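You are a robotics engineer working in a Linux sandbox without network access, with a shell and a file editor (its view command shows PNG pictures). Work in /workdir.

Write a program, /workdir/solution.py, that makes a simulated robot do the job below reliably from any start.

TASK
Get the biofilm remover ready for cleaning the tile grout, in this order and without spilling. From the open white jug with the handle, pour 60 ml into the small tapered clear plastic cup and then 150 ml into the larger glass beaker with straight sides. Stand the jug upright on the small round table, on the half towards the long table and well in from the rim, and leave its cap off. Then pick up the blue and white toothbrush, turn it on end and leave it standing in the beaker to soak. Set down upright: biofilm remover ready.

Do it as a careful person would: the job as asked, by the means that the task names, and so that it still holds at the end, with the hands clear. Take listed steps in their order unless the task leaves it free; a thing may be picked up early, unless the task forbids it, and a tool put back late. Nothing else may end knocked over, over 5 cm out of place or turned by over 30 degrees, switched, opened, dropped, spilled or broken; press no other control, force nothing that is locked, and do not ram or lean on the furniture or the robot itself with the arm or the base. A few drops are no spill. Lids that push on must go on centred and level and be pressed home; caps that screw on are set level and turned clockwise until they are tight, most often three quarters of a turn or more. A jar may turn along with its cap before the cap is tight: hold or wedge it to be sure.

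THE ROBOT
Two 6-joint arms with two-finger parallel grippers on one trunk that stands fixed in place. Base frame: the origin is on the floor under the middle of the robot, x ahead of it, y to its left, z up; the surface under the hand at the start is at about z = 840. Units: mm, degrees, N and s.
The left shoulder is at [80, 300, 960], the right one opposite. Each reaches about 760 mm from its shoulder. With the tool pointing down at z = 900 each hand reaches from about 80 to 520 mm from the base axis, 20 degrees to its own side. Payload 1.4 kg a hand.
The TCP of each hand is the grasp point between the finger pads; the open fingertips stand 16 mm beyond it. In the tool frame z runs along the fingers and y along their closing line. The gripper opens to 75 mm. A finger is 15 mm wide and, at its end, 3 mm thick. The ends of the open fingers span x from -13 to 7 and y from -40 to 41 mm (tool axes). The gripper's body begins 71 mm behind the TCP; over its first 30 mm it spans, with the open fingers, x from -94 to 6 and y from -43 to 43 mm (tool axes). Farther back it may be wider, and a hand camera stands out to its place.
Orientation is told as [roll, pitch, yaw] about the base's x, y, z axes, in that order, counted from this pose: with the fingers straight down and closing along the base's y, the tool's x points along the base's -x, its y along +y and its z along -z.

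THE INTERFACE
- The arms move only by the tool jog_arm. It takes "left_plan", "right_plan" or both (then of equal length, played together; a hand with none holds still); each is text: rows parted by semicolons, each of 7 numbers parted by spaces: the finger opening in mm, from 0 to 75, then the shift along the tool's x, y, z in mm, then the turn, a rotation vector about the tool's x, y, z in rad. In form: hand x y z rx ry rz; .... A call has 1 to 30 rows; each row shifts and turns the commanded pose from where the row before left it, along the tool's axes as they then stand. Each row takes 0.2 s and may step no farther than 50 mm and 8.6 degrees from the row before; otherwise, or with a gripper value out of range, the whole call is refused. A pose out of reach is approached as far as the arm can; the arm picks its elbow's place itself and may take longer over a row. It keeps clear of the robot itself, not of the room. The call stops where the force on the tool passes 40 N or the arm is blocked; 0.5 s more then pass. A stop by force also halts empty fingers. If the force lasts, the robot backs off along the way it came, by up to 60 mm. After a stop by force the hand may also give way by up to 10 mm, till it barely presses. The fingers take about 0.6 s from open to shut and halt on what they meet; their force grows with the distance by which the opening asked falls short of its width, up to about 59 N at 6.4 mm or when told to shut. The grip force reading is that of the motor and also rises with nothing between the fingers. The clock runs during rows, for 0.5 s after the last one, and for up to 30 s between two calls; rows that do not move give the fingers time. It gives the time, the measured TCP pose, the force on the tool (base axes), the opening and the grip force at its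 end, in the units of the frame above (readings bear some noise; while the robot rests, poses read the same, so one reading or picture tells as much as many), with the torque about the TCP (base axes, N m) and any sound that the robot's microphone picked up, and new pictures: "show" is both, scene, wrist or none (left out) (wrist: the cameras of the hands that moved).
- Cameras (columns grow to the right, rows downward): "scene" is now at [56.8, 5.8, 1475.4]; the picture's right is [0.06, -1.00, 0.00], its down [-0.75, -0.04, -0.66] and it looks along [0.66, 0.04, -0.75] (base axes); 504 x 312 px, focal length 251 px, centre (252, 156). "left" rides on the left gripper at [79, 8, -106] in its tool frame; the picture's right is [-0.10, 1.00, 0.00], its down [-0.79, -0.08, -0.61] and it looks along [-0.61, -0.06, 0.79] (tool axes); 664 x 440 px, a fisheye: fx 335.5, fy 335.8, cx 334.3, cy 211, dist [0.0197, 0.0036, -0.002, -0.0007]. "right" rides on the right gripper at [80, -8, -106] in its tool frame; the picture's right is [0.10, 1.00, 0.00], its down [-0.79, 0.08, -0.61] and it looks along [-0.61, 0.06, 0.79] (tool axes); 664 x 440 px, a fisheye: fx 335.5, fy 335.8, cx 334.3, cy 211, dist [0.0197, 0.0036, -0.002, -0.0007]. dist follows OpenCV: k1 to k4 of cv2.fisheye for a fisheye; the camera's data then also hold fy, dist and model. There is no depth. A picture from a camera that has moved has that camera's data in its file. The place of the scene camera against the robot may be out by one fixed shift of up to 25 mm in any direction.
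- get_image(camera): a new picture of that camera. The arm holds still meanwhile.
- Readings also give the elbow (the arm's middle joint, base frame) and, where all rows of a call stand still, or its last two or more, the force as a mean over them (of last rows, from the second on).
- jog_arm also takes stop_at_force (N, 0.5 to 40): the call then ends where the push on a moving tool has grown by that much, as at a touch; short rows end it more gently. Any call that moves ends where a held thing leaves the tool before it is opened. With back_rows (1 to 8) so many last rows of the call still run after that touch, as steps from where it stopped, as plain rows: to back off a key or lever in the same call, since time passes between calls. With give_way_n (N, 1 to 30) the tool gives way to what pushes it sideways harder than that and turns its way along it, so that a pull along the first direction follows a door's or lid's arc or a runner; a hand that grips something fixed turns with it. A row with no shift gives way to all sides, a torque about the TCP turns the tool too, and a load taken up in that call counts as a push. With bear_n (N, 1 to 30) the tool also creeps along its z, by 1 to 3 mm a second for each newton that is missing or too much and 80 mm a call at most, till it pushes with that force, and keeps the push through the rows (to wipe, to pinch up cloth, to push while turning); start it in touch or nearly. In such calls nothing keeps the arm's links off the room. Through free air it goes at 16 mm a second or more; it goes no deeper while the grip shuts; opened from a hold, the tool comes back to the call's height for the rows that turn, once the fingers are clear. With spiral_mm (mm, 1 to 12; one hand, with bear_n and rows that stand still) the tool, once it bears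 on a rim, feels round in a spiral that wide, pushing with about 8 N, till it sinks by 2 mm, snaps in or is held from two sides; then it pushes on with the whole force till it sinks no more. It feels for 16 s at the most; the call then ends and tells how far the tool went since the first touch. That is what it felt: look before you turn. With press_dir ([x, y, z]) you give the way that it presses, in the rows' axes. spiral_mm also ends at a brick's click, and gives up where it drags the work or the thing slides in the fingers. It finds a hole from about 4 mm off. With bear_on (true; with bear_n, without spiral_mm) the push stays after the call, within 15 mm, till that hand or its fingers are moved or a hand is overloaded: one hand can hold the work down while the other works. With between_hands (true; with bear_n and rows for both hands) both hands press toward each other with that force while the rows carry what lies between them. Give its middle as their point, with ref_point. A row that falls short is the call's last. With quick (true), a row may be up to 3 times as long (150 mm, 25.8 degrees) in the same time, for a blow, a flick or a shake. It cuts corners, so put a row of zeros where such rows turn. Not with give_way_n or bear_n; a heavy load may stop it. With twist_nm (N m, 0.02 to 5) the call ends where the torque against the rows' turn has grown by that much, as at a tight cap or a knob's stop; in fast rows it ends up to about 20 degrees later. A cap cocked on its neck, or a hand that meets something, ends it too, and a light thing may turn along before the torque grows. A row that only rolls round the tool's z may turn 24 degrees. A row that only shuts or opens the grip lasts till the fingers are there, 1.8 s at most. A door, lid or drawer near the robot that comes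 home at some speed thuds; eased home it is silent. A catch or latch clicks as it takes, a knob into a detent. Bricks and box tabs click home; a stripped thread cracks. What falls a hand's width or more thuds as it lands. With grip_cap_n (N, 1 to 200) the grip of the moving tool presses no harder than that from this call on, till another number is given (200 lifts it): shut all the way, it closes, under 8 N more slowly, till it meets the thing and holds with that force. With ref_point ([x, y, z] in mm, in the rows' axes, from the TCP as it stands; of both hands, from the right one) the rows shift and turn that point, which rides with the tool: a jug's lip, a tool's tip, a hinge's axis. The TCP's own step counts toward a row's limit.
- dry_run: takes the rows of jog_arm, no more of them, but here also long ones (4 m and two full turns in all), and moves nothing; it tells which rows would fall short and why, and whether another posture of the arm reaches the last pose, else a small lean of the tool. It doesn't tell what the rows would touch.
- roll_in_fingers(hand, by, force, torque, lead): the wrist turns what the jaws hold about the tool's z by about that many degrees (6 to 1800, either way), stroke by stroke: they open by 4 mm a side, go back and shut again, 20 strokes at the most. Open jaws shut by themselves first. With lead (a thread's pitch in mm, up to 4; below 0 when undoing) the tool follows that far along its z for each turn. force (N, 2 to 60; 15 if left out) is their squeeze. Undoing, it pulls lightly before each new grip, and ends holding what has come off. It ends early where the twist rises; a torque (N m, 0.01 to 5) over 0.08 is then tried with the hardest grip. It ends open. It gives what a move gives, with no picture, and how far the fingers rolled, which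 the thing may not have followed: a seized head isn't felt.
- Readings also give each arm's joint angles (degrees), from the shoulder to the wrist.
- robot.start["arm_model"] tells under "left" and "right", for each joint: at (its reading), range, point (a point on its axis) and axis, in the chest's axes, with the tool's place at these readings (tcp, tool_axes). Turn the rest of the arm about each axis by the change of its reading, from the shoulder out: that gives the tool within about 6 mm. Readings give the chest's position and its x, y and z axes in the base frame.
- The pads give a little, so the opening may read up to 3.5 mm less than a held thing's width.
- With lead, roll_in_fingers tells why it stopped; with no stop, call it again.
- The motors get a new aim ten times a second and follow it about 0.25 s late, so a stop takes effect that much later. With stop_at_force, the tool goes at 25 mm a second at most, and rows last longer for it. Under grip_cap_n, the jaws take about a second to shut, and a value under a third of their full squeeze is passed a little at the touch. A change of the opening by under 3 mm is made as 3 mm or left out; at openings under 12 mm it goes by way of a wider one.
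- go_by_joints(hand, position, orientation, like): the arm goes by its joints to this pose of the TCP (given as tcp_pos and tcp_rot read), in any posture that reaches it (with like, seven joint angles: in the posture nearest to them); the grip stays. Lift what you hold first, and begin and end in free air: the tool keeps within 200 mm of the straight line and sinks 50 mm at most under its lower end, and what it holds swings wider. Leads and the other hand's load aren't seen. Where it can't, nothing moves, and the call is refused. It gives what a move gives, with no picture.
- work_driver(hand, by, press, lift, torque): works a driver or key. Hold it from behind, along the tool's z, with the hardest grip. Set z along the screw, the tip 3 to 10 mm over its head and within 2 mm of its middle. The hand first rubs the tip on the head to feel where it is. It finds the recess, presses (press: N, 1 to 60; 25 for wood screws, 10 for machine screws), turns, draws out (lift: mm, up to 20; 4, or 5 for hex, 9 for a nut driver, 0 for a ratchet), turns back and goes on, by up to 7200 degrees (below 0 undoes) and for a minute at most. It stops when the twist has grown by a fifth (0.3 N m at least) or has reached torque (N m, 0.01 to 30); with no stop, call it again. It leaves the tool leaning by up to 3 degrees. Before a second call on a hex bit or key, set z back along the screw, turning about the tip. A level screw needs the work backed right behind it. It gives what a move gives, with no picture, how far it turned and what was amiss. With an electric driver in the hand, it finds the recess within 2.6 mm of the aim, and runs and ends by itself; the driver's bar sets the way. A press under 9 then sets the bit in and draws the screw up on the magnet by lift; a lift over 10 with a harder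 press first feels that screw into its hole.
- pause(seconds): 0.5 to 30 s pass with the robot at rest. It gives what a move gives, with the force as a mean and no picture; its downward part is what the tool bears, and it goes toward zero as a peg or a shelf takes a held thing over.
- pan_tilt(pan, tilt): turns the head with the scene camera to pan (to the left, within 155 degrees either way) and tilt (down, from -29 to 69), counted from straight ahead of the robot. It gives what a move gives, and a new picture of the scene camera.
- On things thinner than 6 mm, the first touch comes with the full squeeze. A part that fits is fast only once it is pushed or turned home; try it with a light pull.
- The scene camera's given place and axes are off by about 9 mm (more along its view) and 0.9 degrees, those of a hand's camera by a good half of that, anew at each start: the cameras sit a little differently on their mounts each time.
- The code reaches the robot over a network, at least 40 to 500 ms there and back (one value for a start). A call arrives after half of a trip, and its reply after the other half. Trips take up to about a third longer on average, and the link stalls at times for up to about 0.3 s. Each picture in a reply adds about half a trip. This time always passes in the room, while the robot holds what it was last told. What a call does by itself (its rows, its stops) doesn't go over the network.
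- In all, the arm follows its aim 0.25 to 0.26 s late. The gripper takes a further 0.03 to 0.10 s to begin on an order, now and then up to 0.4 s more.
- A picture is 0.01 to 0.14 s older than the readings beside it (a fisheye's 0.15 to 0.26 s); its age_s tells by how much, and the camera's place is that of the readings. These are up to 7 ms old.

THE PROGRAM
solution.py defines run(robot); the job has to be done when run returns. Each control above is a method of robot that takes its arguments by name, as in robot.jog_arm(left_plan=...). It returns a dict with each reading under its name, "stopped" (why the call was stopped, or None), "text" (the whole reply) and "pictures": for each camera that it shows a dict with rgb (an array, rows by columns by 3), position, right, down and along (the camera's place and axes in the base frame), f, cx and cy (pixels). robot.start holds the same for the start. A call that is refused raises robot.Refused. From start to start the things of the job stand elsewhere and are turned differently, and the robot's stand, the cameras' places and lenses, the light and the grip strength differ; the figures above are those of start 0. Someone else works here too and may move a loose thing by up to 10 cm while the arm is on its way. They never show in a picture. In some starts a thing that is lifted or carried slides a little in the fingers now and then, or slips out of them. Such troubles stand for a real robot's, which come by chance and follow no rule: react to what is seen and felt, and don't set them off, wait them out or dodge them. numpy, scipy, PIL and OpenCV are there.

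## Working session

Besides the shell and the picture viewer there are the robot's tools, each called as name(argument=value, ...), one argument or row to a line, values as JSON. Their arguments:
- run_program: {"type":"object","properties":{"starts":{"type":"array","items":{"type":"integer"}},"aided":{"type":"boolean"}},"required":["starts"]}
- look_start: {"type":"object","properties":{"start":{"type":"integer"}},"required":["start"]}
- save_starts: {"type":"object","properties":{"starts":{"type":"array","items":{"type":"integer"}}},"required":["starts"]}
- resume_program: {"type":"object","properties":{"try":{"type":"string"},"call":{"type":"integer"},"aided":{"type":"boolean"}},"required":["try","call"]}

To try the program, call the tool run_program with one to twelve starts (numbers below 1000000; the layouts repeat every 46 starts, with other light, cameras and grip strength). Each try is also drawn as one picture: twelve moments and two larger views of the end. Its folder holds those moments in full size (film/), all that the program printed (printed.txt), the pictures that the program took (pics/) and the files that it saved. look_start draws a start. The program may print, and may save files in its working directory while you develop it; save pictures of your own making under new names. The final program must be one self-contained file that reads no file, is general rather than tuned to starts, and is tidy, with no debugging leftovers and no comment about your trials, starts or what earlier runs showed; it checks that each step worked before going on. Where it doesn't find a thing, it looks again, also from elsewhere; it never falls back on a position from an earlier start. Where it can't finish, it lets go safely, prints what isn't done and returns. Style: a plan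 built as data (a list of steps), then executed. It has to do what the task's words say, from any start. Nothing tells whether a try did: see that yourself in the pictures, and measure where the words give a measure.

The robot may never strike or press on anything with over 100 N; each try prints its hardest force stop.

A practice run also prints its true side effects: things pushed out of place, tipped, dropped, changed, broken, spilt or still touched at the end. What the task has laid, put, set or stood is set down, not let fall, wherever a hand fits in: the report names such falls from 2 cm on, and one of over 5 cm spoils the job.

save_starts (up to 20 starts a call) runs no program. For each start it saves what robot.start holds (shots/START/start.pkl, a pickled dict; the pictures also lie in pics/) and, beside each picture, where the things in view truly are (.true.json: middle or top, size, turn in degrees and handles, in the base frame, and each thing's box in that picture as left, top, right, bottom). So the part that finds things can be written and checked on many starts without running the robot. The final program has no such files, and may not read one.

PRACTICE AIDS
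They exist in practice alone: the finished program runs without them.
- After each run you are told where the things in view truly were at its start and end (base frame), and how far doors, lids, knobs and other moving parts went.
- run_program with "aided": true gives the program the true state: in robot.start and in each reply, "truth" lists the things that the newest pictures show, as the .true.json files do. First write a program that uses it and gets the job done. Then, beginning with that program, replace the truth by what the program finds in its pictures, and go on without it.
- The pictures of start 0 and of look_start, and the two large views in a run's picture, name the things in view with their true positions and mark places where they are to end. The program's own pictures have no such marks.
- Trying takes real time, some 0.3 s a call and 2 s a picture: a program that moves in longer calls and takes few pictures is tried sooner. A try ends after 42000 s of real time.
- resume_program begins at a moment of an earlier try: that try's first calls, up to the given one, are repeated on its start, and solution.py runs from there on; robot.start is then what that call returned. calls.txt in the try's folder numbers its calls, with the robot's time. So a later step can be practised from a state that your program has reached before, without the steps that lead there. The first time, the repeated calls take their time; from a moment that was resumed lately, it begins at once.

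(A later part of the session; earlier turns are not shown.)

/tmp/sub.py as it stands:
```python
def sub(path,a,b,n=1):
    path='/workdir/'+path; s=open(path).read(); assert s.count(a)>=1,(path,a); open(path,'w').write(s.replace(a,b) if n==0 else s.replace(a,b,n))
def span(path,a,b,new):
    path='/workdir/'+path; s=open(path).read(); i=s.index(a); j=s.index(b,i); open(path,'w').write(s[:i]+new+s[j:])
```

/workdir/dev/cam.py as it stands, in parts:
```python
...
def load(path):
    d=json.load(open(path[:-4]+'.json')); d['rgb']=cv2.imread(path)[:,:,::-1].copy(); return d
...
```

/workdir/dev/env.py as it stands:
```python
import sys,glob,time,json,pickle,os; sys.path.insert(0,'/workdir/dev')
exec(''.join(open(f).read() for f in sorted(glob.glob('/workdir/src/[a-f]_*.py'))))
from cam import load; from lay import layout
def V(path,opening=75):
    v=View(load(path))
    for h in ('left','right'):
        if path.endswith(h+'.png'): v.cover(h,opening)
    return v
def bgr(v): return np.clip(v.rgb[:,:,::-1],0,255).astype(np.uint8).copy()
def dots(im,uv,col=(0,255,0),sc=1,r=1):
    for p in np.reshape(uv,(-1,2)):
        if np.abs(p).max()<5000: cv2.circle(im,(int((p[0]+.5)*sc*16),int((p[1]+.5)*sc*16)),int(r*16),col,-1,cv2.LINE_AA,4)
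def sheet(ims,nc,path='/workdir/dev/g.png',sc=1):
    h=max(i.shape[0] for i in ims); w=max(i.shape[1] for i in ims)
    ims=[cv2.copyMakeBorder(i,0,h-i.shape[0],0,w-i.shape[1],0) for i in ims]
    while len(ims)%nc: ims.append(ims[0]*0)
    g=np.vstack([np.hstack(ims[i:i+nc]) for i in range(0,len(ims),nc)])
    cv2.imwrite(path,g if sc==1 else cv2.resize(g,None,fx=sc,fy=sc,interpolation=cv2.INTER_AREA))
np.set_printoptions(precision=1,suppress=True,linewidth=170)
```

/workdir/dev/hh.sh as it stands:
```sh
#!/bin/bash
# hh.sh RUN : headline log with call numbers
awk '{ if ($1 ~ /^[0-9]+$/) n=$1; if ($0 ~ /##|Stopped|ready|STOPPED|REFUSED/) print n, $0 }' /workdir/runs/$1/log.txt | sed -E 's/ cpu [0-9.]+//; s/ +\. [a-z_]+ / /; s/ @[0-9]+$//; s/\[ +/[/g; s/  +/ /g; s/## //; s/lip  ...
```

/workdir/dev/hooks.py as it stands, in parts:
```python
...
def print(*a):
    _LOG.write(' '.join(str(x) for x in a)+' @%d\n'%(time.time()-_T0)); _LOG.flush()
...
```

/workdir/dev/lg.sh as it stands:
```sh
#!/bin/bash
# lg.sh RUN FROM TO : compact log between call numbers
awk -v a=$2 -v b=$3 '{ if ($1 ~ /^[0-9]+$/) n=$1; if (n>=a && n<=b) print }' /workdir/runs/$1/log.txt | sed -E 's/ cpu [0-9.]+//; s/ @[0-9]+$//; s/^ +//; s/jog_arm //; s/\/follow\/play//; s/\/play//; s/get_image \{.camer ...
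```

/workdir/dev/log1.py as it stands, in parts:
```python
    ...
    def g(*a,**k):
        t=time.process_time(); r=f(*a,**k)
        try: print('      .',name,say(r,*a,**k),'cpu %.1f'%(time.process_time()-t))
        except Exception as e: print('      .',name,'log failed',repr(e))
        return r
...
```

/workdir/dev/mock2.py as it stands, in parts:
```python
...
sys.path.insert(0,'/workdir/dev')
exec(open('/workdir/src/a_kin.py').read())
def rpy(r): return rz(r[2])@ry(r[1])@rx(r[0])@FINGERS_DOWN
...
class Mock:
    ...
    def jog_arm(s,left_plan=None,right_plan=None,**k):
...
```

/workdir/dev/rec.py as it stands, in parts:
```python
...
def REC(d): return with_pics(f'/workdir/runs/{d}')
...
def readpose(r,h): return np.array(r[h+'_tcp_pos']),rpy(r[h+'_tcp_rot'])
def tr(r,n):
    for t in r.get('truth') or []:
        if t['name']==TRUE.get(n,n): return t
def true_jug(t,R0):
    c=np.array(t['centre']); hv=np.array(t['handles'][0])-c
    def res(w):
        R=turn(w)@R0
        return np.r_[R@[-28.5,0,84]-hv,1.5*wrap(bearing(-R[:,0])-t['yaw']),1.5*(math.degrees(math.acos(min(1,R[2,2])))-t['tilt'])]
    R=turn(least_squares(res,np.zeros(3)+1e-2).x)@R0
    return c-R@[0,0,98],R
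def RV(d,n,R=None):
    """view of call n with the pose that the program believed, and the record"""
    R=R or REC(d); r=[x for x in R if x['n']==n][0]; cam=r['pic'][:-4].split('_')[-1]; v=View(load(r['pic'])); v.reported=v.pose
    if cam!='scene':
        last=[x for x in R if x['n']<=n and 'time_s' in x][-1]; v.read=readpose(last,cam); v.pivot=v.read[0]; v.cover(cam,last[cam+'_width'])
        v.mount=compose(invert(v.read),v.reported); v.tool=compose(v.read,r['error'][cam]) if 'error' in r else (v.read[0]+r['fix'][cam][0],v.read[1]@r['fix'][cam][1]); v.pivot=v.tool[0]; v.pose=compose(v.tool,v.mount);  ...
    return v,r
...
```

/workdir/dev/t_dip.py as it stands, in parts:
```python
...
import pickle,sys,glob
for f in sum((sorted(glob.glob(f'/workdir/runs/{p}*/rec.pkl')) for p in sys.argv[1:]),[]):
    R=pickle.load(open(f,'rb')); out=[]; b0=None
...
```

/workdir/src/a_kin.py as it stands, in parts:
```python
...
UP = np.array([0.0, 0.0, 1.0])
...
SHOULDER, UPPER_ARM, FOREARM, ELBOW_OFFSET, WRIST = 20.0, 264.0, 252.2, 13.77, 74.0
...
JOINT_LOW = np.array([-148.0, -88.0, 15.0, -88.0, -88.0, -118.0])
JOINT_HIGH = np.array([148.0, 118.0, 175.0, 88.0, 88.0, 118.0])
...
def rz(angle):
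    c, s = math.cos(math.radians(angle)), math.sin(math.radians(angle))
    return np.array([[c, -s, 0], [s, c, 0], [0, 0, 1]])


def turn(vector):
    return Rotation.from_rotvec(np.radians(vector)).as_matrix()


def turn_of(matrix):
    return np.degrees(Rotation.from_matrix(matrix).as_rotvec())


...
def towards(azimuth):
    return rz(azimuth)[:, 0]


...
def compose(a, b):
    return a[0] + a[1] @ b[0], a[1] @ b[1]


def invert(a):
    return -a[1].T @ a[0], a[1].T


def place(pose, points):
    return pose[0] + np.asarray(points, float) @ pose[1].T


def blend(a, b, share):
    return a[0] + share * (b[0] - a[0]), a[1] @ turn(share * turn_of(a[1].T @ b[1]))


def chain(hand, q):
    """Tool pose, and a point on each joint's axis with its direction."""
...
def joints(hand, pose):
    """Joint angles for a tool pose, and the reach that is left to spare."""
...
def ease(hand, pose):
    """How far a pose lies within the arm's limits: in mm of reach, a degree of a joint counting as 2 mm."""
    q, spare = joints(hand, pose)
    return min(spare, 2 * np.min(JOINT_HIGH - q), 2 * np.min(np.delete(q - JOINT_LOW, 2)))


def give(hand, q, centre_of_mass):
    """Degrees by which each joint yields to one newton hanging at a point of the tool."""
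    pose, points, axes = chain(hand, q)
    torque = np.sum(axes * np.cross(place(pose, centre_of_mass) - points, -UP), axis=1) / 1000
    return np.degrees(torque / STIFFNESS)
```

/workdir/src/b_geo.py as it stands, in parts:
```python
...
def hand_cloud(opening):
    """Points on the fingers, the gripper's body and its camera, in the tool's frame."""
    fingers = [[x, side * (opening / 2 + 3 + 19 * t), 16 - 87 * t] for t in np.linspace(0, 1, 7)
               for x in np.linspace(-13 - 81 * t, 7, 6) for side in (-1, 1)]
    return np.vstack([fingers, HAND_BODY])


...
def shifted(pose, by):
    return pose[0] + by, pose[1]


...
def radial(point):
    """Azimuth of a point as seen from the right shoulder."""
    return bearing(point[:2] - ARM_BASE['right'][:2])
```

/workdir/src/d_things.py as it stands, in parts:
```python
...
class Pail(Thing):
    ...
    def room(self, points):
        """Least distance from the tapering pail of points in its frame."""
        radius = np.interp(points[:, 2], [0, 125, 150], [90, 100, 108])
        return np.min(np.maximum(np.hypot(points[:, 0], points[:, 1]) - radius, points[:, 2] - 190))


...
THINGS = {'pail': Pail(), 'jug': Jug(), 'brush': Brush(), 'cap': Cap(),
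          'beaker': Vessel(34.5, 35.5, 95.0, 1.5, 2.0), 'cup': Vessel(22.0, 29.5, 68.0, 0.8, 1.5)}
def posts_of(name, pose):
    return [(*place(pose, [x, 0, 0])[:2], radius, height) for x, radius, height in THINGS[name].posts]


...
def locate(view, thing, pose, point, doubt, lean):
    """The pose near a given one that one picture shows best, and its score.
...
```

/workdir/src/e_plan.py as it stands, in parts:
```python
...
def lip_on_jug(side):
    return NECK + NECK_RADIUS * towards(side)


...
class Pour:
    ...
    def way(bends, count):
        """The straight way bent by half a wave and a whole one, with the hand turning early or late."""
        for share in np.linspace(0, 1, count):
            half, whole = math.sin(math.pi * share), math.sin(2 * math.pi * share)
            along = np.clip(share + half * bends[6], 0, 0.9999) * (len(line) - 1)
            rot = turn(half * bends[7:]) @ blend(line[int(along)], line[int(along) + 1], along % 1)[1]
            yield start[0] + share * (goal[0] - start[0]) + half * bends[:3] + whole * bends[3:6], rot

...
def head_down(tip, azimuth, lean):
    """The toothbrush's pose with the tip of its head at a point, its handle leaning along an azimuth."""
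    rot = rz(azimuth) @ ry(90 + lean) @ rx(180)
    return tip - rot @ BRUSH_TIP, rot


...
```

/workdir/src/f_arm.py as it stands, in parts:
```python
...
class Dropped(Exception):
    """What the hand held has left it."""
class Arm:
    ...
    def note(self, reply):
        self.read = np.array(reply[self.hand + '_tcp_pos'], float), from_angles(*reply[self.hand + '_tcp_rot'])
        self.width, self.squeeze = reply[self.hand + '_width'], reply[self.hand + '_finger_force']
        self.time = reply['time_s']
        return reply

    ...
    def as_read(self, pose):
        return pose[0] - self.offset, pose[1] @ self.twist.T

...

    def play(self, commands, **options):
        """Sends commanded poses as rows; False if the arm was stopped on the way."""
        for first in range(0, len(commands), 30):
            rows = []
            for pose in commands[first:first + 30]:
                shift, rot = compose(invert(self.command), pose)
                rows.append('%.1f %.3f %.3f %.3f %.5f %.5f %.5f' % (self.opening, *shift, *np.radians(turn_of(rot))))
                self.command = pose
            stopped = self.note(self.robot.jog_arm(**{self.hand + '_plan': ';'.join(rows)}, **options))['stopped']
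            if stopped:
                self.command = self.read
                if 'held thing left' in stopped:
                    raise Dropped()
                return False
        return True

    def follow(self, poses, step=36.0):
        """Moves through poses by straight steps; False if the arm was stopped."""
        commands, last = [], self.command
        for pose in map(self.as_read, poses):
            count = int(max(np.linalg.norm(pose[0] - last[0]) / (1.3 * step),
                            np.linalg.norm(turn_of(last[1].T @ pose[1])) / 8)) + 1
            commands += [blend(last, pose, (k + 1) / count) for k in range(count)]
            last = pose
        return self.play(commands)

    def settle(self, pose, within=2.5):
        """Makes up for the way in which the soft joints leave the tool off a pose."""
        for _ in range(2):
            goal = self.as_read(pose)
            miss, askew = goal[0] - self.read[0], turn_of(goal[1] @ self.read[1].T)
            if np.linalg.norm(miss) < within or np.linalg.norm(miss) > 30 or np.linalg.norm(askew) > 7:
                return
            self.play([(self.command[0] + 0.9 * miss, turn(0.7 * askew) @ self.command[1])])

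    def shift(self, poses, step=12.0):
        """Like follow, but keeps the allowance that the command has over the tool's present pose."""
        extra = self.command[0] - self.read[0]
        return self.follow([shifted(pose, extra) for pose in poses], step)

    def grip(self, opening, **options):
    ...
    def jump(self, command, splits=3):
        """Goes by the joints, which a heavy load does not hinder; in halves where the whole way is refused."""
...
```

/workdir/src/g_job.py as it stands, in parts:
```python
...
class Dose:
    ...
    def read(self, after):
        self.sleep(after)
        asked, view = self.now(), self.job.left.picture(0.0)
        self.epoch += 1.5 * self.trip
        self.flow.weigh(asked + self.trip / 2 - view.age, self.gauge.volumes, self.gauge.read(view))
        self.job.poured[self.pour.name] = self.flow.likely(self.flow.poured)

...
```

View /workdir/dev/g.png

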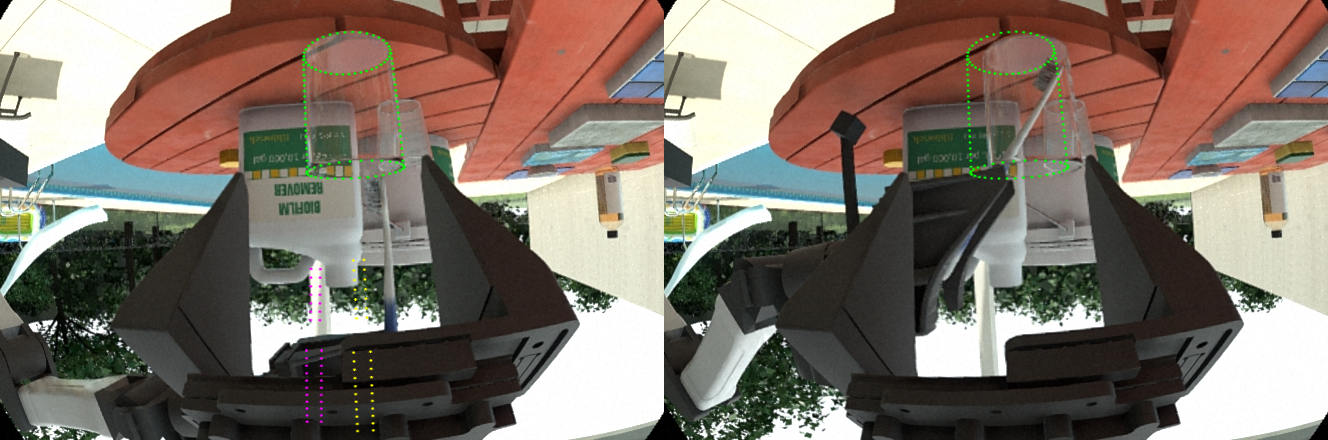

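```bash
cd /workdir; dev/hh.sh 028_start29 | tail -8; dev/hh.sh 028_start41 | tail -8; python3 - <<'E'
exec(open('/workdir/dev/rec.py').read())
import pickle,re
for d in ('028_start29','028_start41'):
    R=pickle.load(open(f'/workdir/runs/{d}/rec.pkl','rb'))
    r=next(r for r in R if r['brush_grip'] is not None and 'brush' not in r['places'])
    r=[x for x in R if x['brush_grip'] is not None and 'brush' not in x['places']]
    print([x['n'] for x in r])
    for r in r[:6]:
        P=r['places']; g=r['brush_grip']; posts=[p for n,po in P.items() for p in posts_of(n,po)]; b=P['beaker'][0]
        print(r['n'],g[0],g[1][:,2],b,P['jug'][0],P['cup'][0])
        for az in radial(b)+np.arange(-20,41,10):
            poses=[compose(head_down(b+h*UP,az,l),g) for h,l in ((120,0),(50,0),(0,0),(0,10))]; poses.append(shifted(poses[-1],-70*towards(az)))
            print('  ',int(az),[int(ease('right',p)) for p in poses],[int(room(place(p,hand_cloud(38)),posts)) for p in poses],end='')
        print()
E
```

```text
92 stand_jug ()
109 take_brush ()
135 soak_brush ()
135 TROUBLE the hand cannot reach over the beaker
167 WATCH beaker az 150 dist 286 high 159
183 park ()
185 Biofilm remover ready: about 60 ml in the cup, 150 ml in the beaker.
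185 END
91 stand_jug ()
108 take_brush ()
133 soak_brush ()
133 TROUBLE the hand cannot reach over the beaker
159 WATCH beaker az 134 dist 264 high 132
172 park ()
174 Biofilm remover ready: about 60 ml in the cup, 150 ml in the beaker.
174 END
[121, 122, 136, 137, 165, 166, 167, 168, 169, 170, 171, 172, 173, 174, 175, 176, 177, 178, 179, 180]
121 [-7.7 -0.  17.1] [-0.6  0.  -0.8] [701.4  39.  840. ] [ 710.  -114.7  840. ] [764.8 -34.6 840. ]
   7 [29, 19, 14, 21, 3] [-5, -7, -7, -3, 15]   17 [29, 15, 10, 32, 1] [-5, -7, -7, -3, 15]   27 [28, 14, 9, 35, 0] [-5, -7, -7, -3, 15]   37 [29, 15, 10, 32, 1] [-5, -7, -7, -3, 15]   47 [29, 19, 14, 21, 3] [-5, -7, -7, -3, -1]   57 [10, 4, -5, 3, 7] [-14, -24, -24, -21, -24]   67 [-16, -22, -32, -20, 16] [-32, -33, -33, -34, -31]
122 [-7.7 -0.  17.1] [-0.6  0.  -0.8] [701.4  39.  840. ] [ 710.  -114.7  840. ] [764.8 -34.6 840. ]
   7 [29, 19, 14, 21, 3] [-5, -7, -7, -3, 15]   17 [29, 15, 10, 32, 1] [-5, -7, -7, -3, 15]   27 [28, 14, 9, 35, 0] [-5, -7, -7, -3, 15]   37 [29, 15, 10, 32, 1] [-5, -7, -7, -3, 15]   47 [29, 19, 14, 21, 3] [-5, -7, -7, -3, -1]   57 [10, 4, -5, 3, 7] [-14, -24, -24, -21, -24]   67 [-16, -22, -32, -20, 16] [-32, -33, -33, -34, -31]
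136 [-30.6  -2.2  17.5] [ 0.1  0.1 -1. ] [710.4  35.4 840. ] [ 719.  -118.4  840. ] [773.8 -38.3 840. ]
   7 [-15, 7, 17, -25, 33] [77, 71, 21, 19, 19]   17 [-1, 21, 32, -12, 52] [64, 61, 21, 19, 19]   27 [6, 29, 40, -5, 62] [56, 47, 21, 19, 19]   37 [7, 31, 42, -3, 63] [54, 32, 21, 19, 19]   47 [2, 25, 36, -6, 55] [36, 14, 14, 19, 10]   57 [-9, 14, 25, -15, 38] [15, -4, -4, 7, -11]   67 [-26, -3, 7, -29, 13] [-7, -7, -19, -8, -29]
137 [-30.6  -2.2  17.5] [ 0.1  0.1 -1. ] [710.4  35.4 840. ] [ 719.  -118.4  840. ] [773.8 -38.3 840. ]
   7 [-15, 7, 17, -25, 33] [77, 71, 21, 19, 19]   17 [-1, 21, 32, -12, 52] [64, 61, 21, 19, 19]   27 [6, 29, 40, -5, 62] [56, 47, 21, 19, 19]   37 [7, 31, 42, -3, 63] [54, 32, 21, 19, 19]   47 [2, 25, 36, -6, 55] [36, 14, 14, 19, 10]   57 [-9, 14, 25, -15, 38] [15, -4, -4, 7, -11]   67 [-26, -3, 7, -29, 13] [-7, -7, -19, -8, -29]
165 [-31.5  -2.2  17.5] [ 0.1  0.1 -1. ] [698.5  34.5 840. ] [ 707.  -119.9  840. ] [764.3 -39.6 840. ]
   7 [-6, 17, 28, -15, 43] [77, 72, 22, 19, 19]   17 [7, 31, 43, -2, 62] [63, 61, 22, 19, 19]   27 [15, 39, 51, 5, 72] [57, 47, 22, 19, 19]   37 [17, 41, 53, 7, 73] [55, 32, 22, 19, 19]   47 [12, 36, 47, 3, 65] [36, 14, 14, 19, 9]   57 [0, 24, 35, -4, 48] [14, -4, -4, 6, -12]   67 [-16, 6, 17, -19, 23] [-8, -8, -20, -7, -30]
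166 [-31.5  -2.2  17.5] [ 0.1  0.1 -1. ] [698.5  34.5 840. ] [ 707.  -119.9  840. ] [764.3 -39.6 840. ]
   7 [-6, 17, 28, -15, 43] [77, 72, 22, 19, 19]   17 [7, 31, 43, -2, 62] [63, 61, 22, 19, 19]   27 [15, 39, 51, 5, 72] [57, 47, 22, 19, 19]   37 [17, 41, 53, 7, 73] [55, 32, 22, 19, 19]   47 [12, 36, 47, 3, 65] [36, 14, 14, 19, 9]   57 [0, 24, 35, -4, 48] [14, -4, -4, 6, -12]   67 [-16, 6, 17, -19, 23] [-8, -8, -20, -7, -30]
[120, 121, 134, 135, 157, 158, 159, 160, 161, 162, 163, 164, 165, 166, 167, 168, 169]
120 [-8.9 -0.  17.1] [-0.6  0.  -0.8] [693.6  44.9 840. ] [ 707.8 -135.   840. ] [729.3 -65.7 840. ]
   8 [29, 16, 12, 25, 1] [-4, -7, -7, -2, 15]   18 [27, 13, 7, 34, 0] [-4, -7, -7, -2, 15]   28 [26, 12, 6, 33, -1] [-4, -7, -7, -2, 15]   38 [27, 13, 7, 34, 0] [-4, -7, -7, -2, 15]   48 [29, 16, 12, 25, 1] [-4, -7, -7, -2, 15]   58 [14, 8, 0, 7, 5] [-4, -7, -7, -2, -7]   68 [-12, -18, -28, -16, 13] [-24, -25, -25, -25, -35]
121 [-8.9 -0.  17.1] [-0.6  0.  -0.8] [693.6  44.9 840. ] [ 707.8 -135.   840. ] [729.3 -65.7 840. ]
   8 [29, 16, 12, 25, 1] [-4, -7, -7, -2, 15]   18 [27, 13, 7, 34, 0] [-4, -7, -7, -2, 15]   28 [26, 12, 6, 33, -1] [-4, -7, -7, -2, 15]   38 [27, 13, 7, 34, 0] [-4, -7, -7, -2, 15]   48 [29, 16, 12, 25, 1] [-4, -7, -7, -2, 15]   58 [14, 8, 0, 7, 5] [-4, -7, -7, -2, -7]   68 [-12, -18, -28, -16, 13] [-24, -25, -25, -25, -35]
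134 [-32.5  -2.2  17.5] [ 0.1  0.1 -1. ] [701.4  45.  840. ] [ 715.6 -134.9  840. ] [737.1 -65.6 840. ]
   8 [-13, 9, 21, -22, 36] [79, 73, 23, 20, 20]   18 [0, 24, 35, -10, 55] [79, 73, 23, 20, 20]   28 [8, 32, 44, -2, 64] [72, 71, 23, 20, 20]   38 [9, 33, 45, 0, 65] [60, 55, 23, 20, 20]   48 [4, 28, 40, -3, 57] [57, 36, 23, 20, 20]   58 [-6, 16, 28, -12, 41] [33, 20, 20, 20, 6]   68 [-23, 0, 10, -26, 16] [7, 7, -4, 0, -20]
135 [-32.5  -2.2  17.5] [ 0.1  0.1 -1. ] [701.4  45.  840. ] [ 715.6 -134.9  840. ] [737.1 -65.6 840. ]
   8 [-13, 9, 21, -22, 36] [79, 73, 23, 20, 20]   18 [0, 24, 35, -10, 55] [79, 73, 23, 20, 20]   28 [8, 32, 44, -2, 64] [72, 71, 23, 20, 20]   38 [9, 33, 45, 0, 65] [60, 55, 23, 20, 20]   48 [4, 28, 40, -3, 57] [57, 36, 23, 20, 20]   58 [-6, 16, 28, -12, 41] [33, 20, 20, 20, 6]   68 [-23, 0, 10, -26, 16] [7, 7, -4, 0, -20]
157 [-31.   -0.   17.7] [ 0.1 -0.  -1. ] [691.6  42.5 840. ] [ 705.7 -135.6  840. ] [727.3 -67.1 840. ]
   8 [6, 30, 41, -1, 58] [79, 71, 21, 19, 19]   18 [16, 40, 52, 6, 72] [73, 71, 21, 19, 19]   28 [19, 44, 55, 9, 76] [59, 58, 21, 19, 19]   38 [16, 40, 52, 6, 72] [58, 39, 21, 19, 19]   48 [6, 30, 41, -1, 58] [38, 21, 21, 19, 16]   58 [-8, 14, 25, -15, 36] [13, 10, 1, 1, -8]   68 [-29, -7, 3, -33, 6] [-11, -11, -25, -5, -33]
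158 [-31.   -0.   17.7] [ 0.1 -0.  -1. ] [691.6  42.5 840. ] [ 705.7 -135.6  840. ] [727.3 -67.1 840. ]
   8 [6, 30, 41, -1, 58] [79, 71, 21, 19, 19]   18 [16, 40, 52, 6, 72] [73, 71, 21, 19, 19]   28 [19, 44, 55, 9, 76] [59, 58, 21, 19, 19]   38 [16, 40, 52, 6, 72] [58, 39, 21, 19, 19]   48 [6, 30, 41, -1, 58] [38, 21, 21, 19, 16]   58 [-8, 14, 25, -15, 36] [13, 10, 1, 1, -8]   68 [-29, -7, 3, -33, 6] [-11, -11, -25, -5, -33]
```

```bash
cd /workdir; dev/lg.sh 028_start27 41 66 170 | grep -v "nudge"; grep -A1 "^ *\(4[89]\|5[0-9]\|60\) t=.*go_by" runs/028_start27/log.txt | grep "load err" | cut -c1-150
```

```text
41 t=86.5 right shift [507.5, -138.9, 995.1] w 74.5 
42 t=87.3 right grasp_jug/settle [511.3, -137.9, 993.1] w 74.5 
43 t=88.2 right grasp_jug/settle [511.1, -136.9, 993.7] w 74.5 
44 IMG right grasp_jug/g/close_look/picture
. locate jug 0.63 moved [7.8 1.4 5.2] turn [0.8 0. -1.3]
. close_look True offset [-5.9 2.5 -35.8]
45 t=90.0 right grasp_jug/settle [516.7, -135.0, 1001.5] w 74.5 
46 t=90.9 right grasp_jug/settle [518.0, -135.7, 1003.2] w 74.5 
47 t=92.6 right shift [593.3, -133.3, 1003.3] w 74.5 
48 t=94.0 right grasp_jug/grip [594.8, -136.2, 1003.3] w 60.1 
49 IMG right grasp_jug/g/see_load/picture
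. locate jug 0.68 moved [-4.5 -0.4 -2.3] turn [-1. 0.4 0.1]
. see_load True grip [-13. 0.6 124.2] pivot [1. -0.3 -0.1]
50 t=95.7 go_by_joints right _move2/move/jump [599.2, -136.5, 1038.9] w 60.1 
51 IMG right carry/g/see_load/picture
. locate jug 0.79 moved [-2.2 0.9 -4.1] turn [-0.5 -1.3 -0.3]
. see_load True grip [-10.5 -0.2 128.3] pivot [1.5 0.9 0.1]
## pour ('cup', 60.0)
52 t=102.0 left travel [620.7, 173.1, 981.2] w 75.1 
53 t=103.2 pause right g/watch/wait [599.1, -136.8, 1043.9] w 60.1 
54 IMG left g/watch/look/picture
. register 0.93 2.19 turn [-0.1 -6.3 -2.3] shift [18.7 3.9 7. ]
. misses cup False
. misses beaker False
. locate cup 0.51 moved [-0.1 1.6 0.5] turn 
. watch ## WATCH cup az 126 dist 315 high 153
. prepare ## PLAN cup side 70 heading 5 lip z 96 onset 69.1 grip [-10.5 -0.2 128.3]
55 t=106.4 go_by_joints right _move2/move/jump [595.0, -140.3, 1045.3] w 60.1 
56 IMG right carry/g/see_load/picture
. locate jug 0.71 moved [0.2 -0.3 0.1] turn [0.8 -3.4 0.2]
. see_load True grip [-10.7 0.1 128.2] pivot [0.6 4.3 0. ]
57 t=108.3 go_by_joints right _move2/move/jump [636.8, -87.8, 1060.6] w 59.9 
58 IMG right carry/g/see_load/picture
. locate jug 0.67 moved [-0. -0.5 -1.4] turn [0.6 -1.8 0.7]
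. see_load True grip [-10.8 0. 129.6] pivot [0.1 6.3 -0.1]
59 t=110.5 go_by_joints right _move2/move/jump [679.8, -29.5, 1028.8] w 59.9 
60 IMG right attempt/pour/aim_lip/picture
61 IMG left attempt/pour/aim_lip/picture
. locate jug 0.78 moved [-0.6 -4.2 -4.6] turn [0. 0.3 -0.3]
. see_load True grip [-11.2 0.1 135.9] pivot [-0. 5.8 -0.1]
. is_gone False -0.012
. locate jug 0.17 moved [13.8 0.6 -5.2] turn [-2.7 0.3 2.3]
. locate cup 0.19 moved [10.5 -1.7 -13.8] turn 
. fuse [0. 0. 0.] from []
. sight_lip ## LIP cup true lip-vessel [-9.1 -11.9 134.3] believed-true [1.3 11.9 52. ] tilt 43.6 true 50.1 turn err [3.7 -9.4 -0.6]
## TROUBLE the jug is not seen over the cup
62 t=113.2 go_by_joints right _move2/move/jump [676.9, -29.1, 991.9] w 59.9 
63 IMG right carry/g/see_load/picture
. locate jug 0.77 moved [-0.7 -1.1 -0.9] turn [0.2 -0.3 0.5]
. see_load True grip [-10.9 0.1 137.4] pivot [-0.1 6.4 -0.2]
64 t=115.3 go_by_joints right _move2/move/jump [639.7, -43.5, 1058.9] w 59.9 
65 IMG right carry/g/see_load/picture
. locate jug 0.75 moved [-0.2 0.3 0.8] turn [-0.1 -0.2 -0.2]
. see_load True grip [-10.6 0.1 136.6] pivot [-0. 6.6 0.1]
66 t=117.2 go_by_joints right _move2/move/jump [579.8, -60.6, 1059.2] w 59.9 
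      load err [2.5 2.  1.1] [ 0.6 -1.1  0.2] dq [-0.   0.3  0.6 -2.1 -0.2  0.2] borne 1.0 @223
      load err [-0.2 -1.1  0.9] [-0.1  0.2 -0.2] dq [-0.1 -0.1 -0.3  0.6  0.1  0. ] borne 1.0 @260
      load err [1.4 2.  8.4] [ 0.6 -1.  -0.1] dq [ 0.1 -0.6 -0.2 -0.3  0.2  0.1] borne 1.0 @266
      load err [ -6.8  -0.6 -12. ] [-0.8  1.3  0.4] dq [ 0.3 -3.8  9.6 -4.2 -0.1  0. ] borne 1.0 @311
```

```bash
cd /workdir; cat > dev/t_err.py <<'E'
exec(open('/workdir/dev/rec.py').read())
import pickle,sys
for d in sys.argv[1:]:
    R=pickle.load(open(f'/workdir/runs/{d}/rec.pkl','rb')); print(d)
    for i,r in enumerate(R[:-3]):
        if r['call']=='go_by_joints' and r.get('grip') and tr(r,'jug') and R[i+1]['call']=='get_image':
            g=next((x['grip'] for x in R[i+2:i+5] if 'time_s' in x and x['grip']),None)
            if g is None: continue
            rd=readpose(r,'right'); j=true_jug(tr(r,'jug'),rd[1]@g[1].T); t=compose(j,g); az=radial(rd[0])
            print(r['n'],'q',np.array(r['right_joint angles'])[[0,1,3,4,5,6]].round(0),'true-read',(rz(-az)@(t[0]-rd[0])).round(0),(rz(-az)@turn_of(t[1]@rd[1].T)).round(1),'fix',(rz(-az)@r['fix']['right'][0]).round(0))
E
python3 dev/t_err.py 028_start27 | head -24
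```

```text
028_start27
50 q [ 23.  22. 114. -49. 114.   3.] true-read [ -2.   4. -43.] [-0.7  4.6 -1.6] fix [ -5.   4. -36.]
55 q [ 23.  19. 113. -40. 114.   2.] true-read [ -5.   4. -42.] [-0.4  6.7 -1.5] fix [ -5.   4. -36.]
57 q [ 28.  31.  82. -11. 117. -12.] true-read [-10.  -1. -36.] [-0.9  5.2 -1. ] fix [ -5.   4. -36.]
59 q [ 33.  64.  24.  26. 123. -27.] true-read [-23.  -3. -58.] [-2.2  8.7 -1. ] fix [ -4.   5. -36.]
62 q [ 33.  67.  22.  30. 123. -28.] true-read [-23.  -3. -22.] [-1.7  3.7 -1. ] fix [ -4.   5. -36.]
64 q [ 30.  35.  73.  -3. 110. -12.] true-read [14.  3. 14.] [-0.4  0.1 -0.9] fix [ -4.   5. -36.]
66 q [ 27.  18. 106. -28. 100.   4.] true-read [ 4.  2. -6.] [-0.7  1.  -1.4] fix [ -4.   5. -36.]
69 q [ 27.  18. 108. -32. 100.   3.] true-read [ -6.   1. -33.] [-0.5  5.1 -1.4] fix [ -4.   5. -36.]
71 q [ 22.  30.  91. -26.  88.   2.] true-read [ -6.  -1. -35.] [-1.4  4.7 -0.9] fix [ -4.   5. -36.]
116 q [ 21.  34.  92. -32.  82.  -3.] true-read [ -5.  -4. -37.] [-0.4  5.8 -0.2] fix [  9.  -0. -31.]
121 q [ 21.  29.  81. -18.  82.  -3.] true-read [ -3.  -3. -37.] [-0.4  5.5 -0.5] fix [  9.  -0. -31.]
123 q [ 29.  32.  77. -15. 113.  -1.] true-read [ -4.   3. -32.] [-0.6  5.3 -0.2] fix [  9.  -0. -31.]
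125 q [ 34.  48.  50.  -2. 141.   3.] true-read [ -2.   7. -30.] [-1.2  4.7 -1. ] fix [  9.  -0. -31.]
127 q [ 36.  55.  52. -12. 144. -13.] true-read [ -3.   7. -29.] [-1.1  4.8 -0.9] fix [  9.  -1. -31.]
129 q [ 38.  62.  42. -10. 146. -29.] true-read [ -6.   4. -28.] [-1.4  3.4  0.6] fix [  9.  -1. -31.]
131 q [ 39.  70.  32. -15. 147. -46.] true-read [ -9.   2. -47.] [-2.   7.1  0.7] fix [  9.  -1. -31.]
134 q [ 39.  72.  29. -14. 148. -46.] true-read [-11.   3. -28.] [-1.7  3.8 -0.2] fix [  7.   3. -52.]
137 q [ 39.  72.  34. -19. 146. -51.] true-read [ -8.   4. -20.] [-1.1  3.2 -1.4] fix [  6.   7. -30.]
140 q [ 37.  67.  45. -30. 142. -46.] true-read [ -1.   5. -22.] [-0.8  3.8 -1. ] fix [  6.  11. -27.]
142 q [ 37.  66.  50. -37. 139. -50.] true-read [  0.   6. -27.] [-1.5  4.4 -1.3] fix [  7.  11. -27.]
144 q [ 36.  60.  58. -42. 138. -36.] true-read [  5.   9. -21.] [-0.2  5.4 -0.7] fix [  6.  11. -27.]
146 q [ 34.  55.  65. -48. 140. -23.] true-read [  5.   9. -19.] [-0.3  5.5 -1. ] fix [  6.  12. -27.]
148 q [ 34.  53.  70. -53. 140.  -9.] true-read [  5.   9. -20.] [-0.5  4.8 -0.7] fix [  6.  12. -27.]
```

```bash
cd /workdir; cat > dev/t_err2.py <<'E'
exec(open('/workdir/dev/rec.py').read())
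import pickle,sys,glob
for f in sum((sorted(glob.glob(f'/workdir/runs/{p}*/rec.pkl')) for p in sys.argv[1:]),[]):
    R=pickle.load(open(f,'rb')); Z=[]
    for i,r in enumerate(R[:-3]):
        if r['call']=='go_by_joints' and r.get('grip') and tr(r,'jug') and R[i+1]['call']=='get_image':
            g=next((x['grip'] for x in R[i+2:i+5] if 'time_s' in x and x['grip']),None)
            if g is None: continue
            rd=readpose(r,'right'); j=true_jug(tr(r,'jug'),rd[1]@g[1].T); t=compose(j,g)
            Z.append('%d%s'%((t[0]-rd[0])[2],'*' if r['right_joint angles'][3]<32 else ''))
    print(f.split('/')[-2].replace('_start','/').ljust(7),' '.join(Z[:32]))
E
python3 dev/t_err2.py 027 028; sed -n 55,66p runs/028_start27/calls.txt; python3 - <<'E'
exec(open('/workdir/dev/rec.py').read())
import pickle
R=pickle.load(open('/workdir/runs/028_start27/rec.pkl','rb'))
for r in R[56:67]:
    t=tr(r,'jug'); print(r['n'],r['call'],t and (t['centre'],t['tilt'],t['foot_top_z']),r.get('right_force'),r.get('right_tcp_pos'),r['args'].get('position') and np.round(r['args']['position']),tr(r,'cup')['centre'],tr(r,'beaker')['centre'])
E
```

```text
027/1   -19 -19 -26 -26 -24 -23 -20 -21 -20 -19 -17 -17 -17 -16 -21 -25 -25 -27 -31 -28 -29 -24 -17 -15 -13 -13 -11 -11 -11 -11 -9 -12
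027/16  -17 -17 -22 -25 -22 -21 -18 -16 -14 -14 -14 -14 -14 -16 -14 -14 -15 -16 -15 -16 -16 -16 -15 -16 -15 -14 -13 -13 -13 -12 -11 -11
027/34  -26 -25 -16 -14 -17* -13* -9* -8* -7* 3* 0* -13* -4* -16* -12* -18 -16 -20 -20 -19 -15 -13 -15 -10 -10 -10 -9 -9 -9 -8 -11 -14
027/44  -9 -8 -6 -6 -5 -5 -4 -8 -7 -5 -6* -5* -7 -4 -5* -7 -7 -7 -6 -7 -8 -8 -7 -6 -7 -7 -6 -8 -8 -8 -8 -10
027/6   4 3 4 12 2 3 3 3 2 -2 5 4 6 6 7 5 7 6 6 8 8 7 7 6 5 5 8 8 6 8 8 8
028/17  -11 -12 -7 -5 -5 -4 -6 -7 -9 -8 -7 -8 -7 -7 -8 -8 -8 -7 -7 -6 -10 -8 -9 -8 -7 -8
028/21  -15 -15 -9 -9 -8 -7 -6 -5 -6 -7 -8 -8 -8 -9 -10 -9 -8 -7 -7 -6 -6 -5 -7 -7 -8 -9 -10 -10 -7 -7
028/22  -15 -14 -16 -17 -12 -14 -12 -15 -16 -16 -15 -16 -15 -15 -13 -15 -15 -14 -11 -13 -12 -12 -12 -17 -16 -13 -11*
028/25  -32 -31 -35 -39 -35 -33 -30 -30 -28 -31 -32 -33 -38 -40 -39 -35 -32 -29 -26 -22 -23 -20 -23 -24 -32 -37 -40 -40 -34 -35
028/27  -42 -41 -35 -58* -22* 13 -5 -33 -35 -37 -37 -32 -29 -28 -28 -47* -27* -19 -21 -27 -21 -19 -19 -20 -22 -23 -23 -26 -26 -28 -30 -37
028/29  -14 -10 -15 -16 -14 -13 -12 -11 -11 -10 -14 -14 -15 -16 -17 -17 -16 -14 -12 -11 -11 -13 -10 -12 -11 -14 -15 -15 -15 -13 -13
028/36  -20 -18 -21 -21
028/4   -12 -11 -13 -14 -14 -15 -14 -11 -11 -12 -10 -13 -14 -14 -13 -12 -12 -12 -12 -12 -12 -12 -11 -11 -14 -13 -14 -13 -13 -12 -12 -10
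028/41  -20 -22 -22 -22 -21 -18 -16 -12 -12 -11 -13 -14 -15 -19 -22 -22 -22 -21 -19 -17 -13 -14 -13 -15 -13 -17 -21 -22 -22 -21 -20
028/43  -5 -2 -3 -3 -1 0 0 0 -1 -1 -2 -3 -4 -3 -3 -5 -1 0 0 0 3 3 3 0 2 0 1 0 0 0 -1
028/44  -6 -7 -8 -8 -6 -5 -5 -6 -5 -7 -6 -7 -9 -7 -8 -7 -5 -6 -8 -7 -8 -8 -5 -8 -8 -6 -6 -7
028/7   -16 -15 -18 -20 -17 -18 -17 -14 -12 -14 -14 -13 -14 -14 -13 -13 -13 -11 -8 -8 -7 -6 -10 -8 -5 -5 -6 -4 -3 -1 -20 -20
55 106.4 s go_by_joints
56 106.8 s get_image
57 108.3 s go_by_joints
58 108.7 s get_image
59 110.5 s go_by_joints
60 110.9 s get_image
61 111.1 s get_image
62 113.2 s go_by_joints
63 113.5 s get_image
64 115.3 s go_by_joints
65 115.7 s get_image
66 117.2 s go_by_joints
57 go_by_joints ([634.0, -103.0, 994.0], 22, [883.0, 1104.0]) [-1.0, -1.2, -8.1] [636.8, -87.8, 1060.6] [ 642.  -89. 1142.] [735.0, 25.0, 874.0] [621.0, 102.0, 887.0]
58 get_image ([634.0, -103.0, 993.0], 22, [883.0, 1104.0]) None None None [735.0, 25.0, 874.0] [621.0, 102.0, 887.0]
59 go_by_joints ([659.0, -69.0, 942.0], 50, [834.0, 1051.0]) [-11.1, -7.8, -11.8] [679.8, -29.5, 1028.8] [ 684.  -39. 1087.] [735.0, 25.0, 874.0] [621.0, 102.0, 887.0]
60 get_image ([661.0, -68.0, 940.0], 50, [833.0, 1048.0]) None None None [735.0, 25.0, 874.0] [621.0, 102.0, 887.0]
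61 get_image ([661.0, -68.0, 940.0], 50, [833.0, 1048.0]) None None None [735.0, 25.0, 874.0] [621.0, 102.0, 887.0]
62 go_by_joints ([656.0, -70.0, 940.0], 50, [832.0, 1048.0]) [-17.1, -11.3, -12.0] [676.9, -29.1, 991.9] [ 684.  -38. 1076.] [735.0, 25.0, 874.0] [621.0, 102.0, 887.0]
63 get_image ([656.0, -70.0, 940.0], 50, [832.0, 1048.0]) None None None [735.0, 25.0, 874.0] [621.0, 102.0, 887.0]
64 go_by_joints ([659.0, -46.0, 1035.0], 19, [925.0, 1145.0]) [11.9, 7.4, -5.5] [639.7, -43.5, 1058.9] [ 641.  -51. 1164.] [735.0, 25.0, 874.0] [621.0, 102.0, 887.0]
65 get_image ([655.0, -48.0, 1023.0], 20, [912.0, 1134.0]) None None None [735.0, 25.0, 874.0] [621.0, 102.0, 887.0]
66 go_by_joints ([593.0, -52.0, 1015.0], 3, [915.0, 1114.0]) [11.7, 5.2, -8.5] [579.8, -60.6, 1059.2] [ 579.  -65. 1168.] [735.0, 25.0, 874.0] [621.0, 102.0, 887.0]
67 get_image ([588.0, -55.0, 999.0], 3, [898.0, 1100.0]) None None None [735.0, 25.0, 874.0] [621.0, 102.0, 887.0]
```

```bash
cd /workdir; cp -r src bak/src_ctx12a; cat > dev/t_wide.py <<'E'
exec(open('/workdir/dev/rec.py').read())
import sys
rng=np.random.default_rng(1)
for d in sys.argv[1:]:
    R=REC(d); done=0
    for i,r in enumerate(R):
        if r['call']=='get_image' and r['args']['camera']=='left' and 'aim_lip' in r['stack'] and 'aim_lip' not in R[i-3]['stack'][-2:]:
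            v,_=RV(d,r['n'],R); last=[x for x in R[:i] if 'time_s' in x][-1]; rd=readpose(last,'right'); tool=(rd[0]+r['fix']['right'][0],rd[1]@r['fix']['right'][1])
            jug=compose(tool,invert(r['grip'])); lip=lip_on_jug(80); out=[]
            s0,v0=locate(v,THINGS['jug'],jug,lip,12.,2.)
            for off in ([0,0,0],[0,0,45],[20,-20,30],[-25,10,-30]):
                j=(place(jug,lip)+off-turn(rng.normal(0,3,3))@jug[1]@lip,jug[1]); j=(place(jug,lip)+off-j[1]@lip,j[1])
                t=time.time(); s,val=locate(v,THINGS['jug'],j,lip,25.,4.)
                out.append('%.2f %s'%(val,(place(s,lip)-place(s0,lip)).round(0)))
            print(d,r['n'],'%.2f'%v0,' | '.join(out),'%.1fs'%(time.time()-t))
E
python3 dev/t_wide.py 028_start27 028_start25 028_start4 028_start43 027_start34
```

```text
028_start27 61 0.24 0.46 [ 11. -30. -24.] | 0.43 [  6. -23. -24.] | 0.46 [  6. -24. -24.] | 0.48 [  7. -25. -24.] 0.1s
028_start27 133 0.45 0.52 [-1.  1. -0.] | 0.46 [-1.  2. -0.] | 0.49 [ 0. -0. -0.] | 0.52 [-0.  1. -0.] 0.1s
028_start27 165 0.45 0.50 [-1.  2.  1.] | 0.46 [ 5. -9.  3.] | 0.48 [ 4. -8.  4.] | 0.20 [ -85.   11. -102.] 0.1s
028_start25 65 0.53 0.57 [ 2. -1. -1.] | 0.54 [-1.  0. -1.] | 0.56 [ 2. -1. -1.] | 0.55 [ 1. -1. -0.] 0.1s
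028_start25 97 0.73 0.76 [-1.  1. -0.] | 0.72 [ 2. -1.  5.] | 0.66 [  9. -31.   2.] | 0.75 [-0. -0.  0.] 0.1s
028_start4 45 0.38 0.38 [  3. -19.  -8.] | 0.36 [ 2. -1. -1.] | 0.34 [  6. -24.  -4.] | 0.35 [  8. -35.   3.] 0.1s
028_start4 77 0.60 0.61 [ 0. -0. -0.] | 0.57 [-1.  3. -1.] | 0.58 [ 1. -1.  0.] | 0.59 [ 1. -1. -0.] 0.1s
028_start43 42 0.54 0.55 [-0.  0. -0.] | 0.53 [ 0. -0. -0.] | 0.53 [ 4. -3. -1.] | 0.54 [ 1. -1. -0.] 0.2s
028_start43 74 0.60 0.61 [-0.  0.  0.] | 0.58 [-1.  3. -2.] | 0.57 [-1.  2. -2.] | 0.61 [-1.  2. -1.] 0.2s
027_start34 53 0.42 0.44 [-1.  1.  0.] | 0.42 [ 1. -1.  0.] | 0.38 [ 17. -24.  -2.] | 0.44 [-1.  0. -1.] 0.2s
027_start34 129 0.48 0.38 [ 23. -46. -15.] | 0.37 [ 27. -53.   0.] | 0.41 [ 26. -52.  -3.] | 0.37 [-13.   3. -47.] 0.2s
```

```bash
cd /workdir; cat > /tmp/e1.py <<'E'
exec(open('/tmp/sub.py').read())
sub('src/a_kin.py','''def give(hand, q, centre_of_mass):''','''def within_reach(hand, pose, spare):
    """A pose, or the one next to it by the joints that has so much ease."""
    if ease(hand, pose) >= spare:
        return pose
    q = joints(hand, pose)[0]
    bend = max(0.0, ELBOW_OFFSET + 2 * math.degrees(math.acos(1 - spare / (UPPER_ARM + FOREARM))) - q[2])
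    return chain(hand, np.clip(q + bend * np.array([0, -0.5, 1, -0.5, 0, 0]), JOINT_LOW + spare / 2, JOINT_HIGH - spare / 2))[0]


def gap(a, b):
    """How far apart two poses are, in mm and in degrees."""
    return np.array([np.linalg.norm(b[0] - a[0]), np.linalg.norm(turn_of(a[1].T @ b[1]))])


def give(hand, q, centre_of_mass):''')
span('src/f_arm.py','    def play(self, commands, **options):','    def shift(self, poses, step=12.0):','''    def play(self, commands, **options):
        """Sends commanded poses as rows; False if the arm was stopped on the way.

        Rows count from the last command, so where the arm falls short, it is told anew where it is.
        """
        for first in range(0, len(commands), 30):
            rows = []
            for pose in commands[first:first + 30]:
                shift, rot = compose(invert(self.command), pose)
                rows.append('%.1f %.3f %.3f %.3f %.5f %.5f %.5f' % (self.opening, *shift, *np.radians(turn_of(rot))))
                self.command = pose
            reply = self.note(self.robot.jog_arm(**{self.hand + '_plan': ';'.join(rows)}, **options))
            if reply['stopped']:
                self.command = self.read
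                if 'held thing left' in reply['stopped']:
                    raise Dropped()
                return False
            if any('out of reach' in key for key in reply):
                self.command = self.read
                return self.jump(within_reach(self.hand, self.read, 3.0))
        return True

    def steer(self, goals, step=36.0):
        """Commands poses in the motors' terms, by straight steps; False if the arm was stopped."""
        commands, last = [], self.command
        for goal in (within_reach(self.hand, goal, 1.0) for goal in goals):
            count = int(max(gap(last, goal) / [1.3 * step, 8])) + 1
            commands += [blend(last, goal, (k + 1) / count) for k in range(count)]
            last = goal
        return self.play(commands)

    def follow(self, poses, step=36.0):
        return self.steer(map(self.as_read, poses), step)

    def settle(self, pose, within=2.5):
        """Makes up for the way in which the soft joints leave the tool off a pose."""
        for _ in range(2):
            goal = self.as_read(pose)
            miss, askew = goal[0] - self.read[0], turn_of(goal[1] @ self.read[1].T)
            if np.linalg.norm(miss) < within or np.linalg.norm(miss) > 30 or np.linalg.norm(askew) > 7:
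                return
            self.steer([(self.command[0] + 0.9 * miss, turn(0.7 * askew) @ self.command[1])])

''')
E
cat /tmp/sub.py; sed -n 1,200p dev/mock2.py
```

```text
def sub(path,a,b,n=1):
    path='/workdir/'+path; s=open(path).read(); assert s.count(a)>=1,(path,a); open(path,'w').write(s.replace(a,b) if n==0 else s.replace(a,b,n))
def span(path,a,b,new):
    path='/workdir/'+path; s=open(path).read(); i=s.index(a); j=s.index(b,i); open(path,'w').write(s[:i]+new+s[j:])
"""kinematic stand-in with things attached to the hand; catches exceptions and endless loops"""
import sys,pickle,json,copy,importlib.util,os,glob
sys.path.insert(0,'/workdir/dev')
exec(open('/workdir/src/a_kin.py').read())
def rpy(r): return rz(r[2])@ry(r[1])@rx(r[0])@FINGERS_DOWN
class Refused(Exception): pass
class Mock:
    Refused=Refused
    def __init__(s,st):
        s.start=pickle.load(open(f'/workdir/shots/{st}/start.pkl','rb')); th={}
        for c in ['scene','left','right']:
            for t in json.load(open(f'/workdir/shots/{st}/pics/000_{c}.true.json'))['things']: th.setdefault(t['name'],t)
        b=th['lab beaker']['centre']; th.setdefault('jug cap',dict(name='jug cap',centre=[b[0]-27,b[1]-329,851],yaw=0,tilt=0))
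        s.start['truth']=list(th.values()); s.d=copy.deepcopy(s.start); s.th={t['name']:t for t in s.d['truth']}; s.held=None; s.path=[]; s.keep=[]; s.table=(on_table(b)+[72,-228,0],rz(45))
        s.cmd={h:(np.array(s.d[h+'_tcp_pos']),rpy(s.d[h+'_tcp_rot'])) for h in('left','right')}; s.open={'left':75,'right':75}
        s.P={n:(np.array(s.th[n]['centre']),rz(s.th[n]['yaw'])) for n in('biofilm remover jug','toothbrush')}
    def out(s,cam=None):
        for h in s.cmd:
            p=s.cmd[h]; w=s.open[h]
            if h=='right':
                if w<5 and not s.held:
                    n=min(s.P,key=lambda n:np.linalg.norm(s.P[n][0]-p[0])-60*(n[0]=='b')*(p[0][2]>900)+200*(n[0]=='b')*(p[0][2]<900)); s.held=(n,compose(invert(p),s.P[n]),14 if n[0]=='t' else 34 if p[0][2]>1000 else 60)
                if w>=5: s.held=None
                if s.held:
                    n,rel,w=s.held
                    if w==60:
                        q0=q=joints(h,p)[0]
                        for _ in range(6): q=q0+9*give(h,q,place(rel,[0,0,-43]))
                        lo,hi=0,1
                        for k in np.linspace(1,0,41):
                            p=chain(h,q0+k*(q-q0))[0]
                            if place(compose(p,rel),[0,0,-98])[2]>839: break
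                    c,R=s.P[n]=compose(p,rel)
                    s.th[n].update(centre=list(c),handles=[list(c+R@[28.5,0,84])],yaw=bearing(R[:,0]),tilt=math.degrees(math.acos(min(1,R[2,2]))))
            s.d[h+'_tcp_pos']=[round(float(x),1) for x in p[0]]; s.d[h+'_tcp_rot']=angles_of(p[1]); s.d[h+'_width']=w; s.d[h+'_finger_force']=59*bool(s.held)
        s.d['time_s']+=1; r=dict(s.d); r['stopped']=None; r['pictures']={}
        if cam:
            pic=dict(s.start['pictures'][cam])
            if cam!='scene':
                t0=(np.array(s.start[cam+'_tcp_pos']),rpy(s.start[cam+'_tcp_rot'])); t=(np.array(s.d[cam+'_tcp_pos']),rpy(s.d[cam+'_tcp_rot']))
                c=compose(t,compose(invert(t0),(np.array(pic['position']),np.array([pic['right'],pic['down'],pic['along']]).T)))
                pic.update(position=c[0],right=c[1][:,0],down=c[1][:,1],along=c[1][:,2],rgb=np.full_like(pic['rgb'],90))
            r['pictures'][cam]=pic
        return r
    def jog_arm(s,left_plan=None,right_plan=None,**k):
        for h,pl in (('left',left_plan),('right',right_plan)):
            if not pl: continue
            rows=pl.split(';'); assert len(rows)<=30
            for row in rows:
                v=np.array(row.split(),float); assert np.linalg.norm(v[1:4])<=50 and np.linalg.norm(v[4:])<=0.1501,row
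                s.cmd[h]=compose(s.cmd[h],(v[1:4],turn(np.degrees(v[4:])))); s.open[h]=v[0]
                if h=='right' and s.held and s.held[0][0]=='t': s.path.append((id(s.held),compose(s.cmd[h],s.held[1])[0])); s.keep.append(s.held)
                if ease(h,s.cmd[h])<-1: print('MOCK out of reach',h,s.cmd[h][0].round(),joints(h,s.cmd[h]))
        return s.out('left' if k.get('show') else None)
    def go_by_joints(s,hand,position,orientation,**k):
        s.cmd[hand]=(np.array(position),rpy(orientation)); return s.out()
    def pause(s,**k): return s.out()
    def get_image(s,camera): return {k:v for k,v in s.out(camera).items() if k in('stopped','truth','pictures')}
    def pan_tilt(s,**k): return s.out('scene')
if __name__=='__main__':
  for st in sys.argv[1:]:
    os.makedirs('/tmp/mock'+st,exist_ok=True); os.chdir('/tmp/mock'+st)
    sp=importlib.util.spec_from_file_location('sol','/workdir/solution.py'); m=importlib.util.module_from_spec(sp); sp.loader.exec_module(m)
    mk=Mock(int(st)); m.run(mk); t=open('log.txt').read(); ids=list(dict.fromkeys(i for i,_ in mk.path)); txt=''
    for i in ids:
        P=np.array([p for j,p in mk.path if j==i]); P=P[np.r_[True,np.linalg.norm(np.diff(P,axis=0),axis=1)>9]]; txt+=' | '+' '.join('%d'%x for x in m.inside(mk.table,P)[::2])+' h%d'%(P[:,2].max()-840)
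    print(st,txt,t[t.index('## EXC'):][-700:] if '## EXC' in t else 'OK '+t.split('\n')[-3][:4])
```

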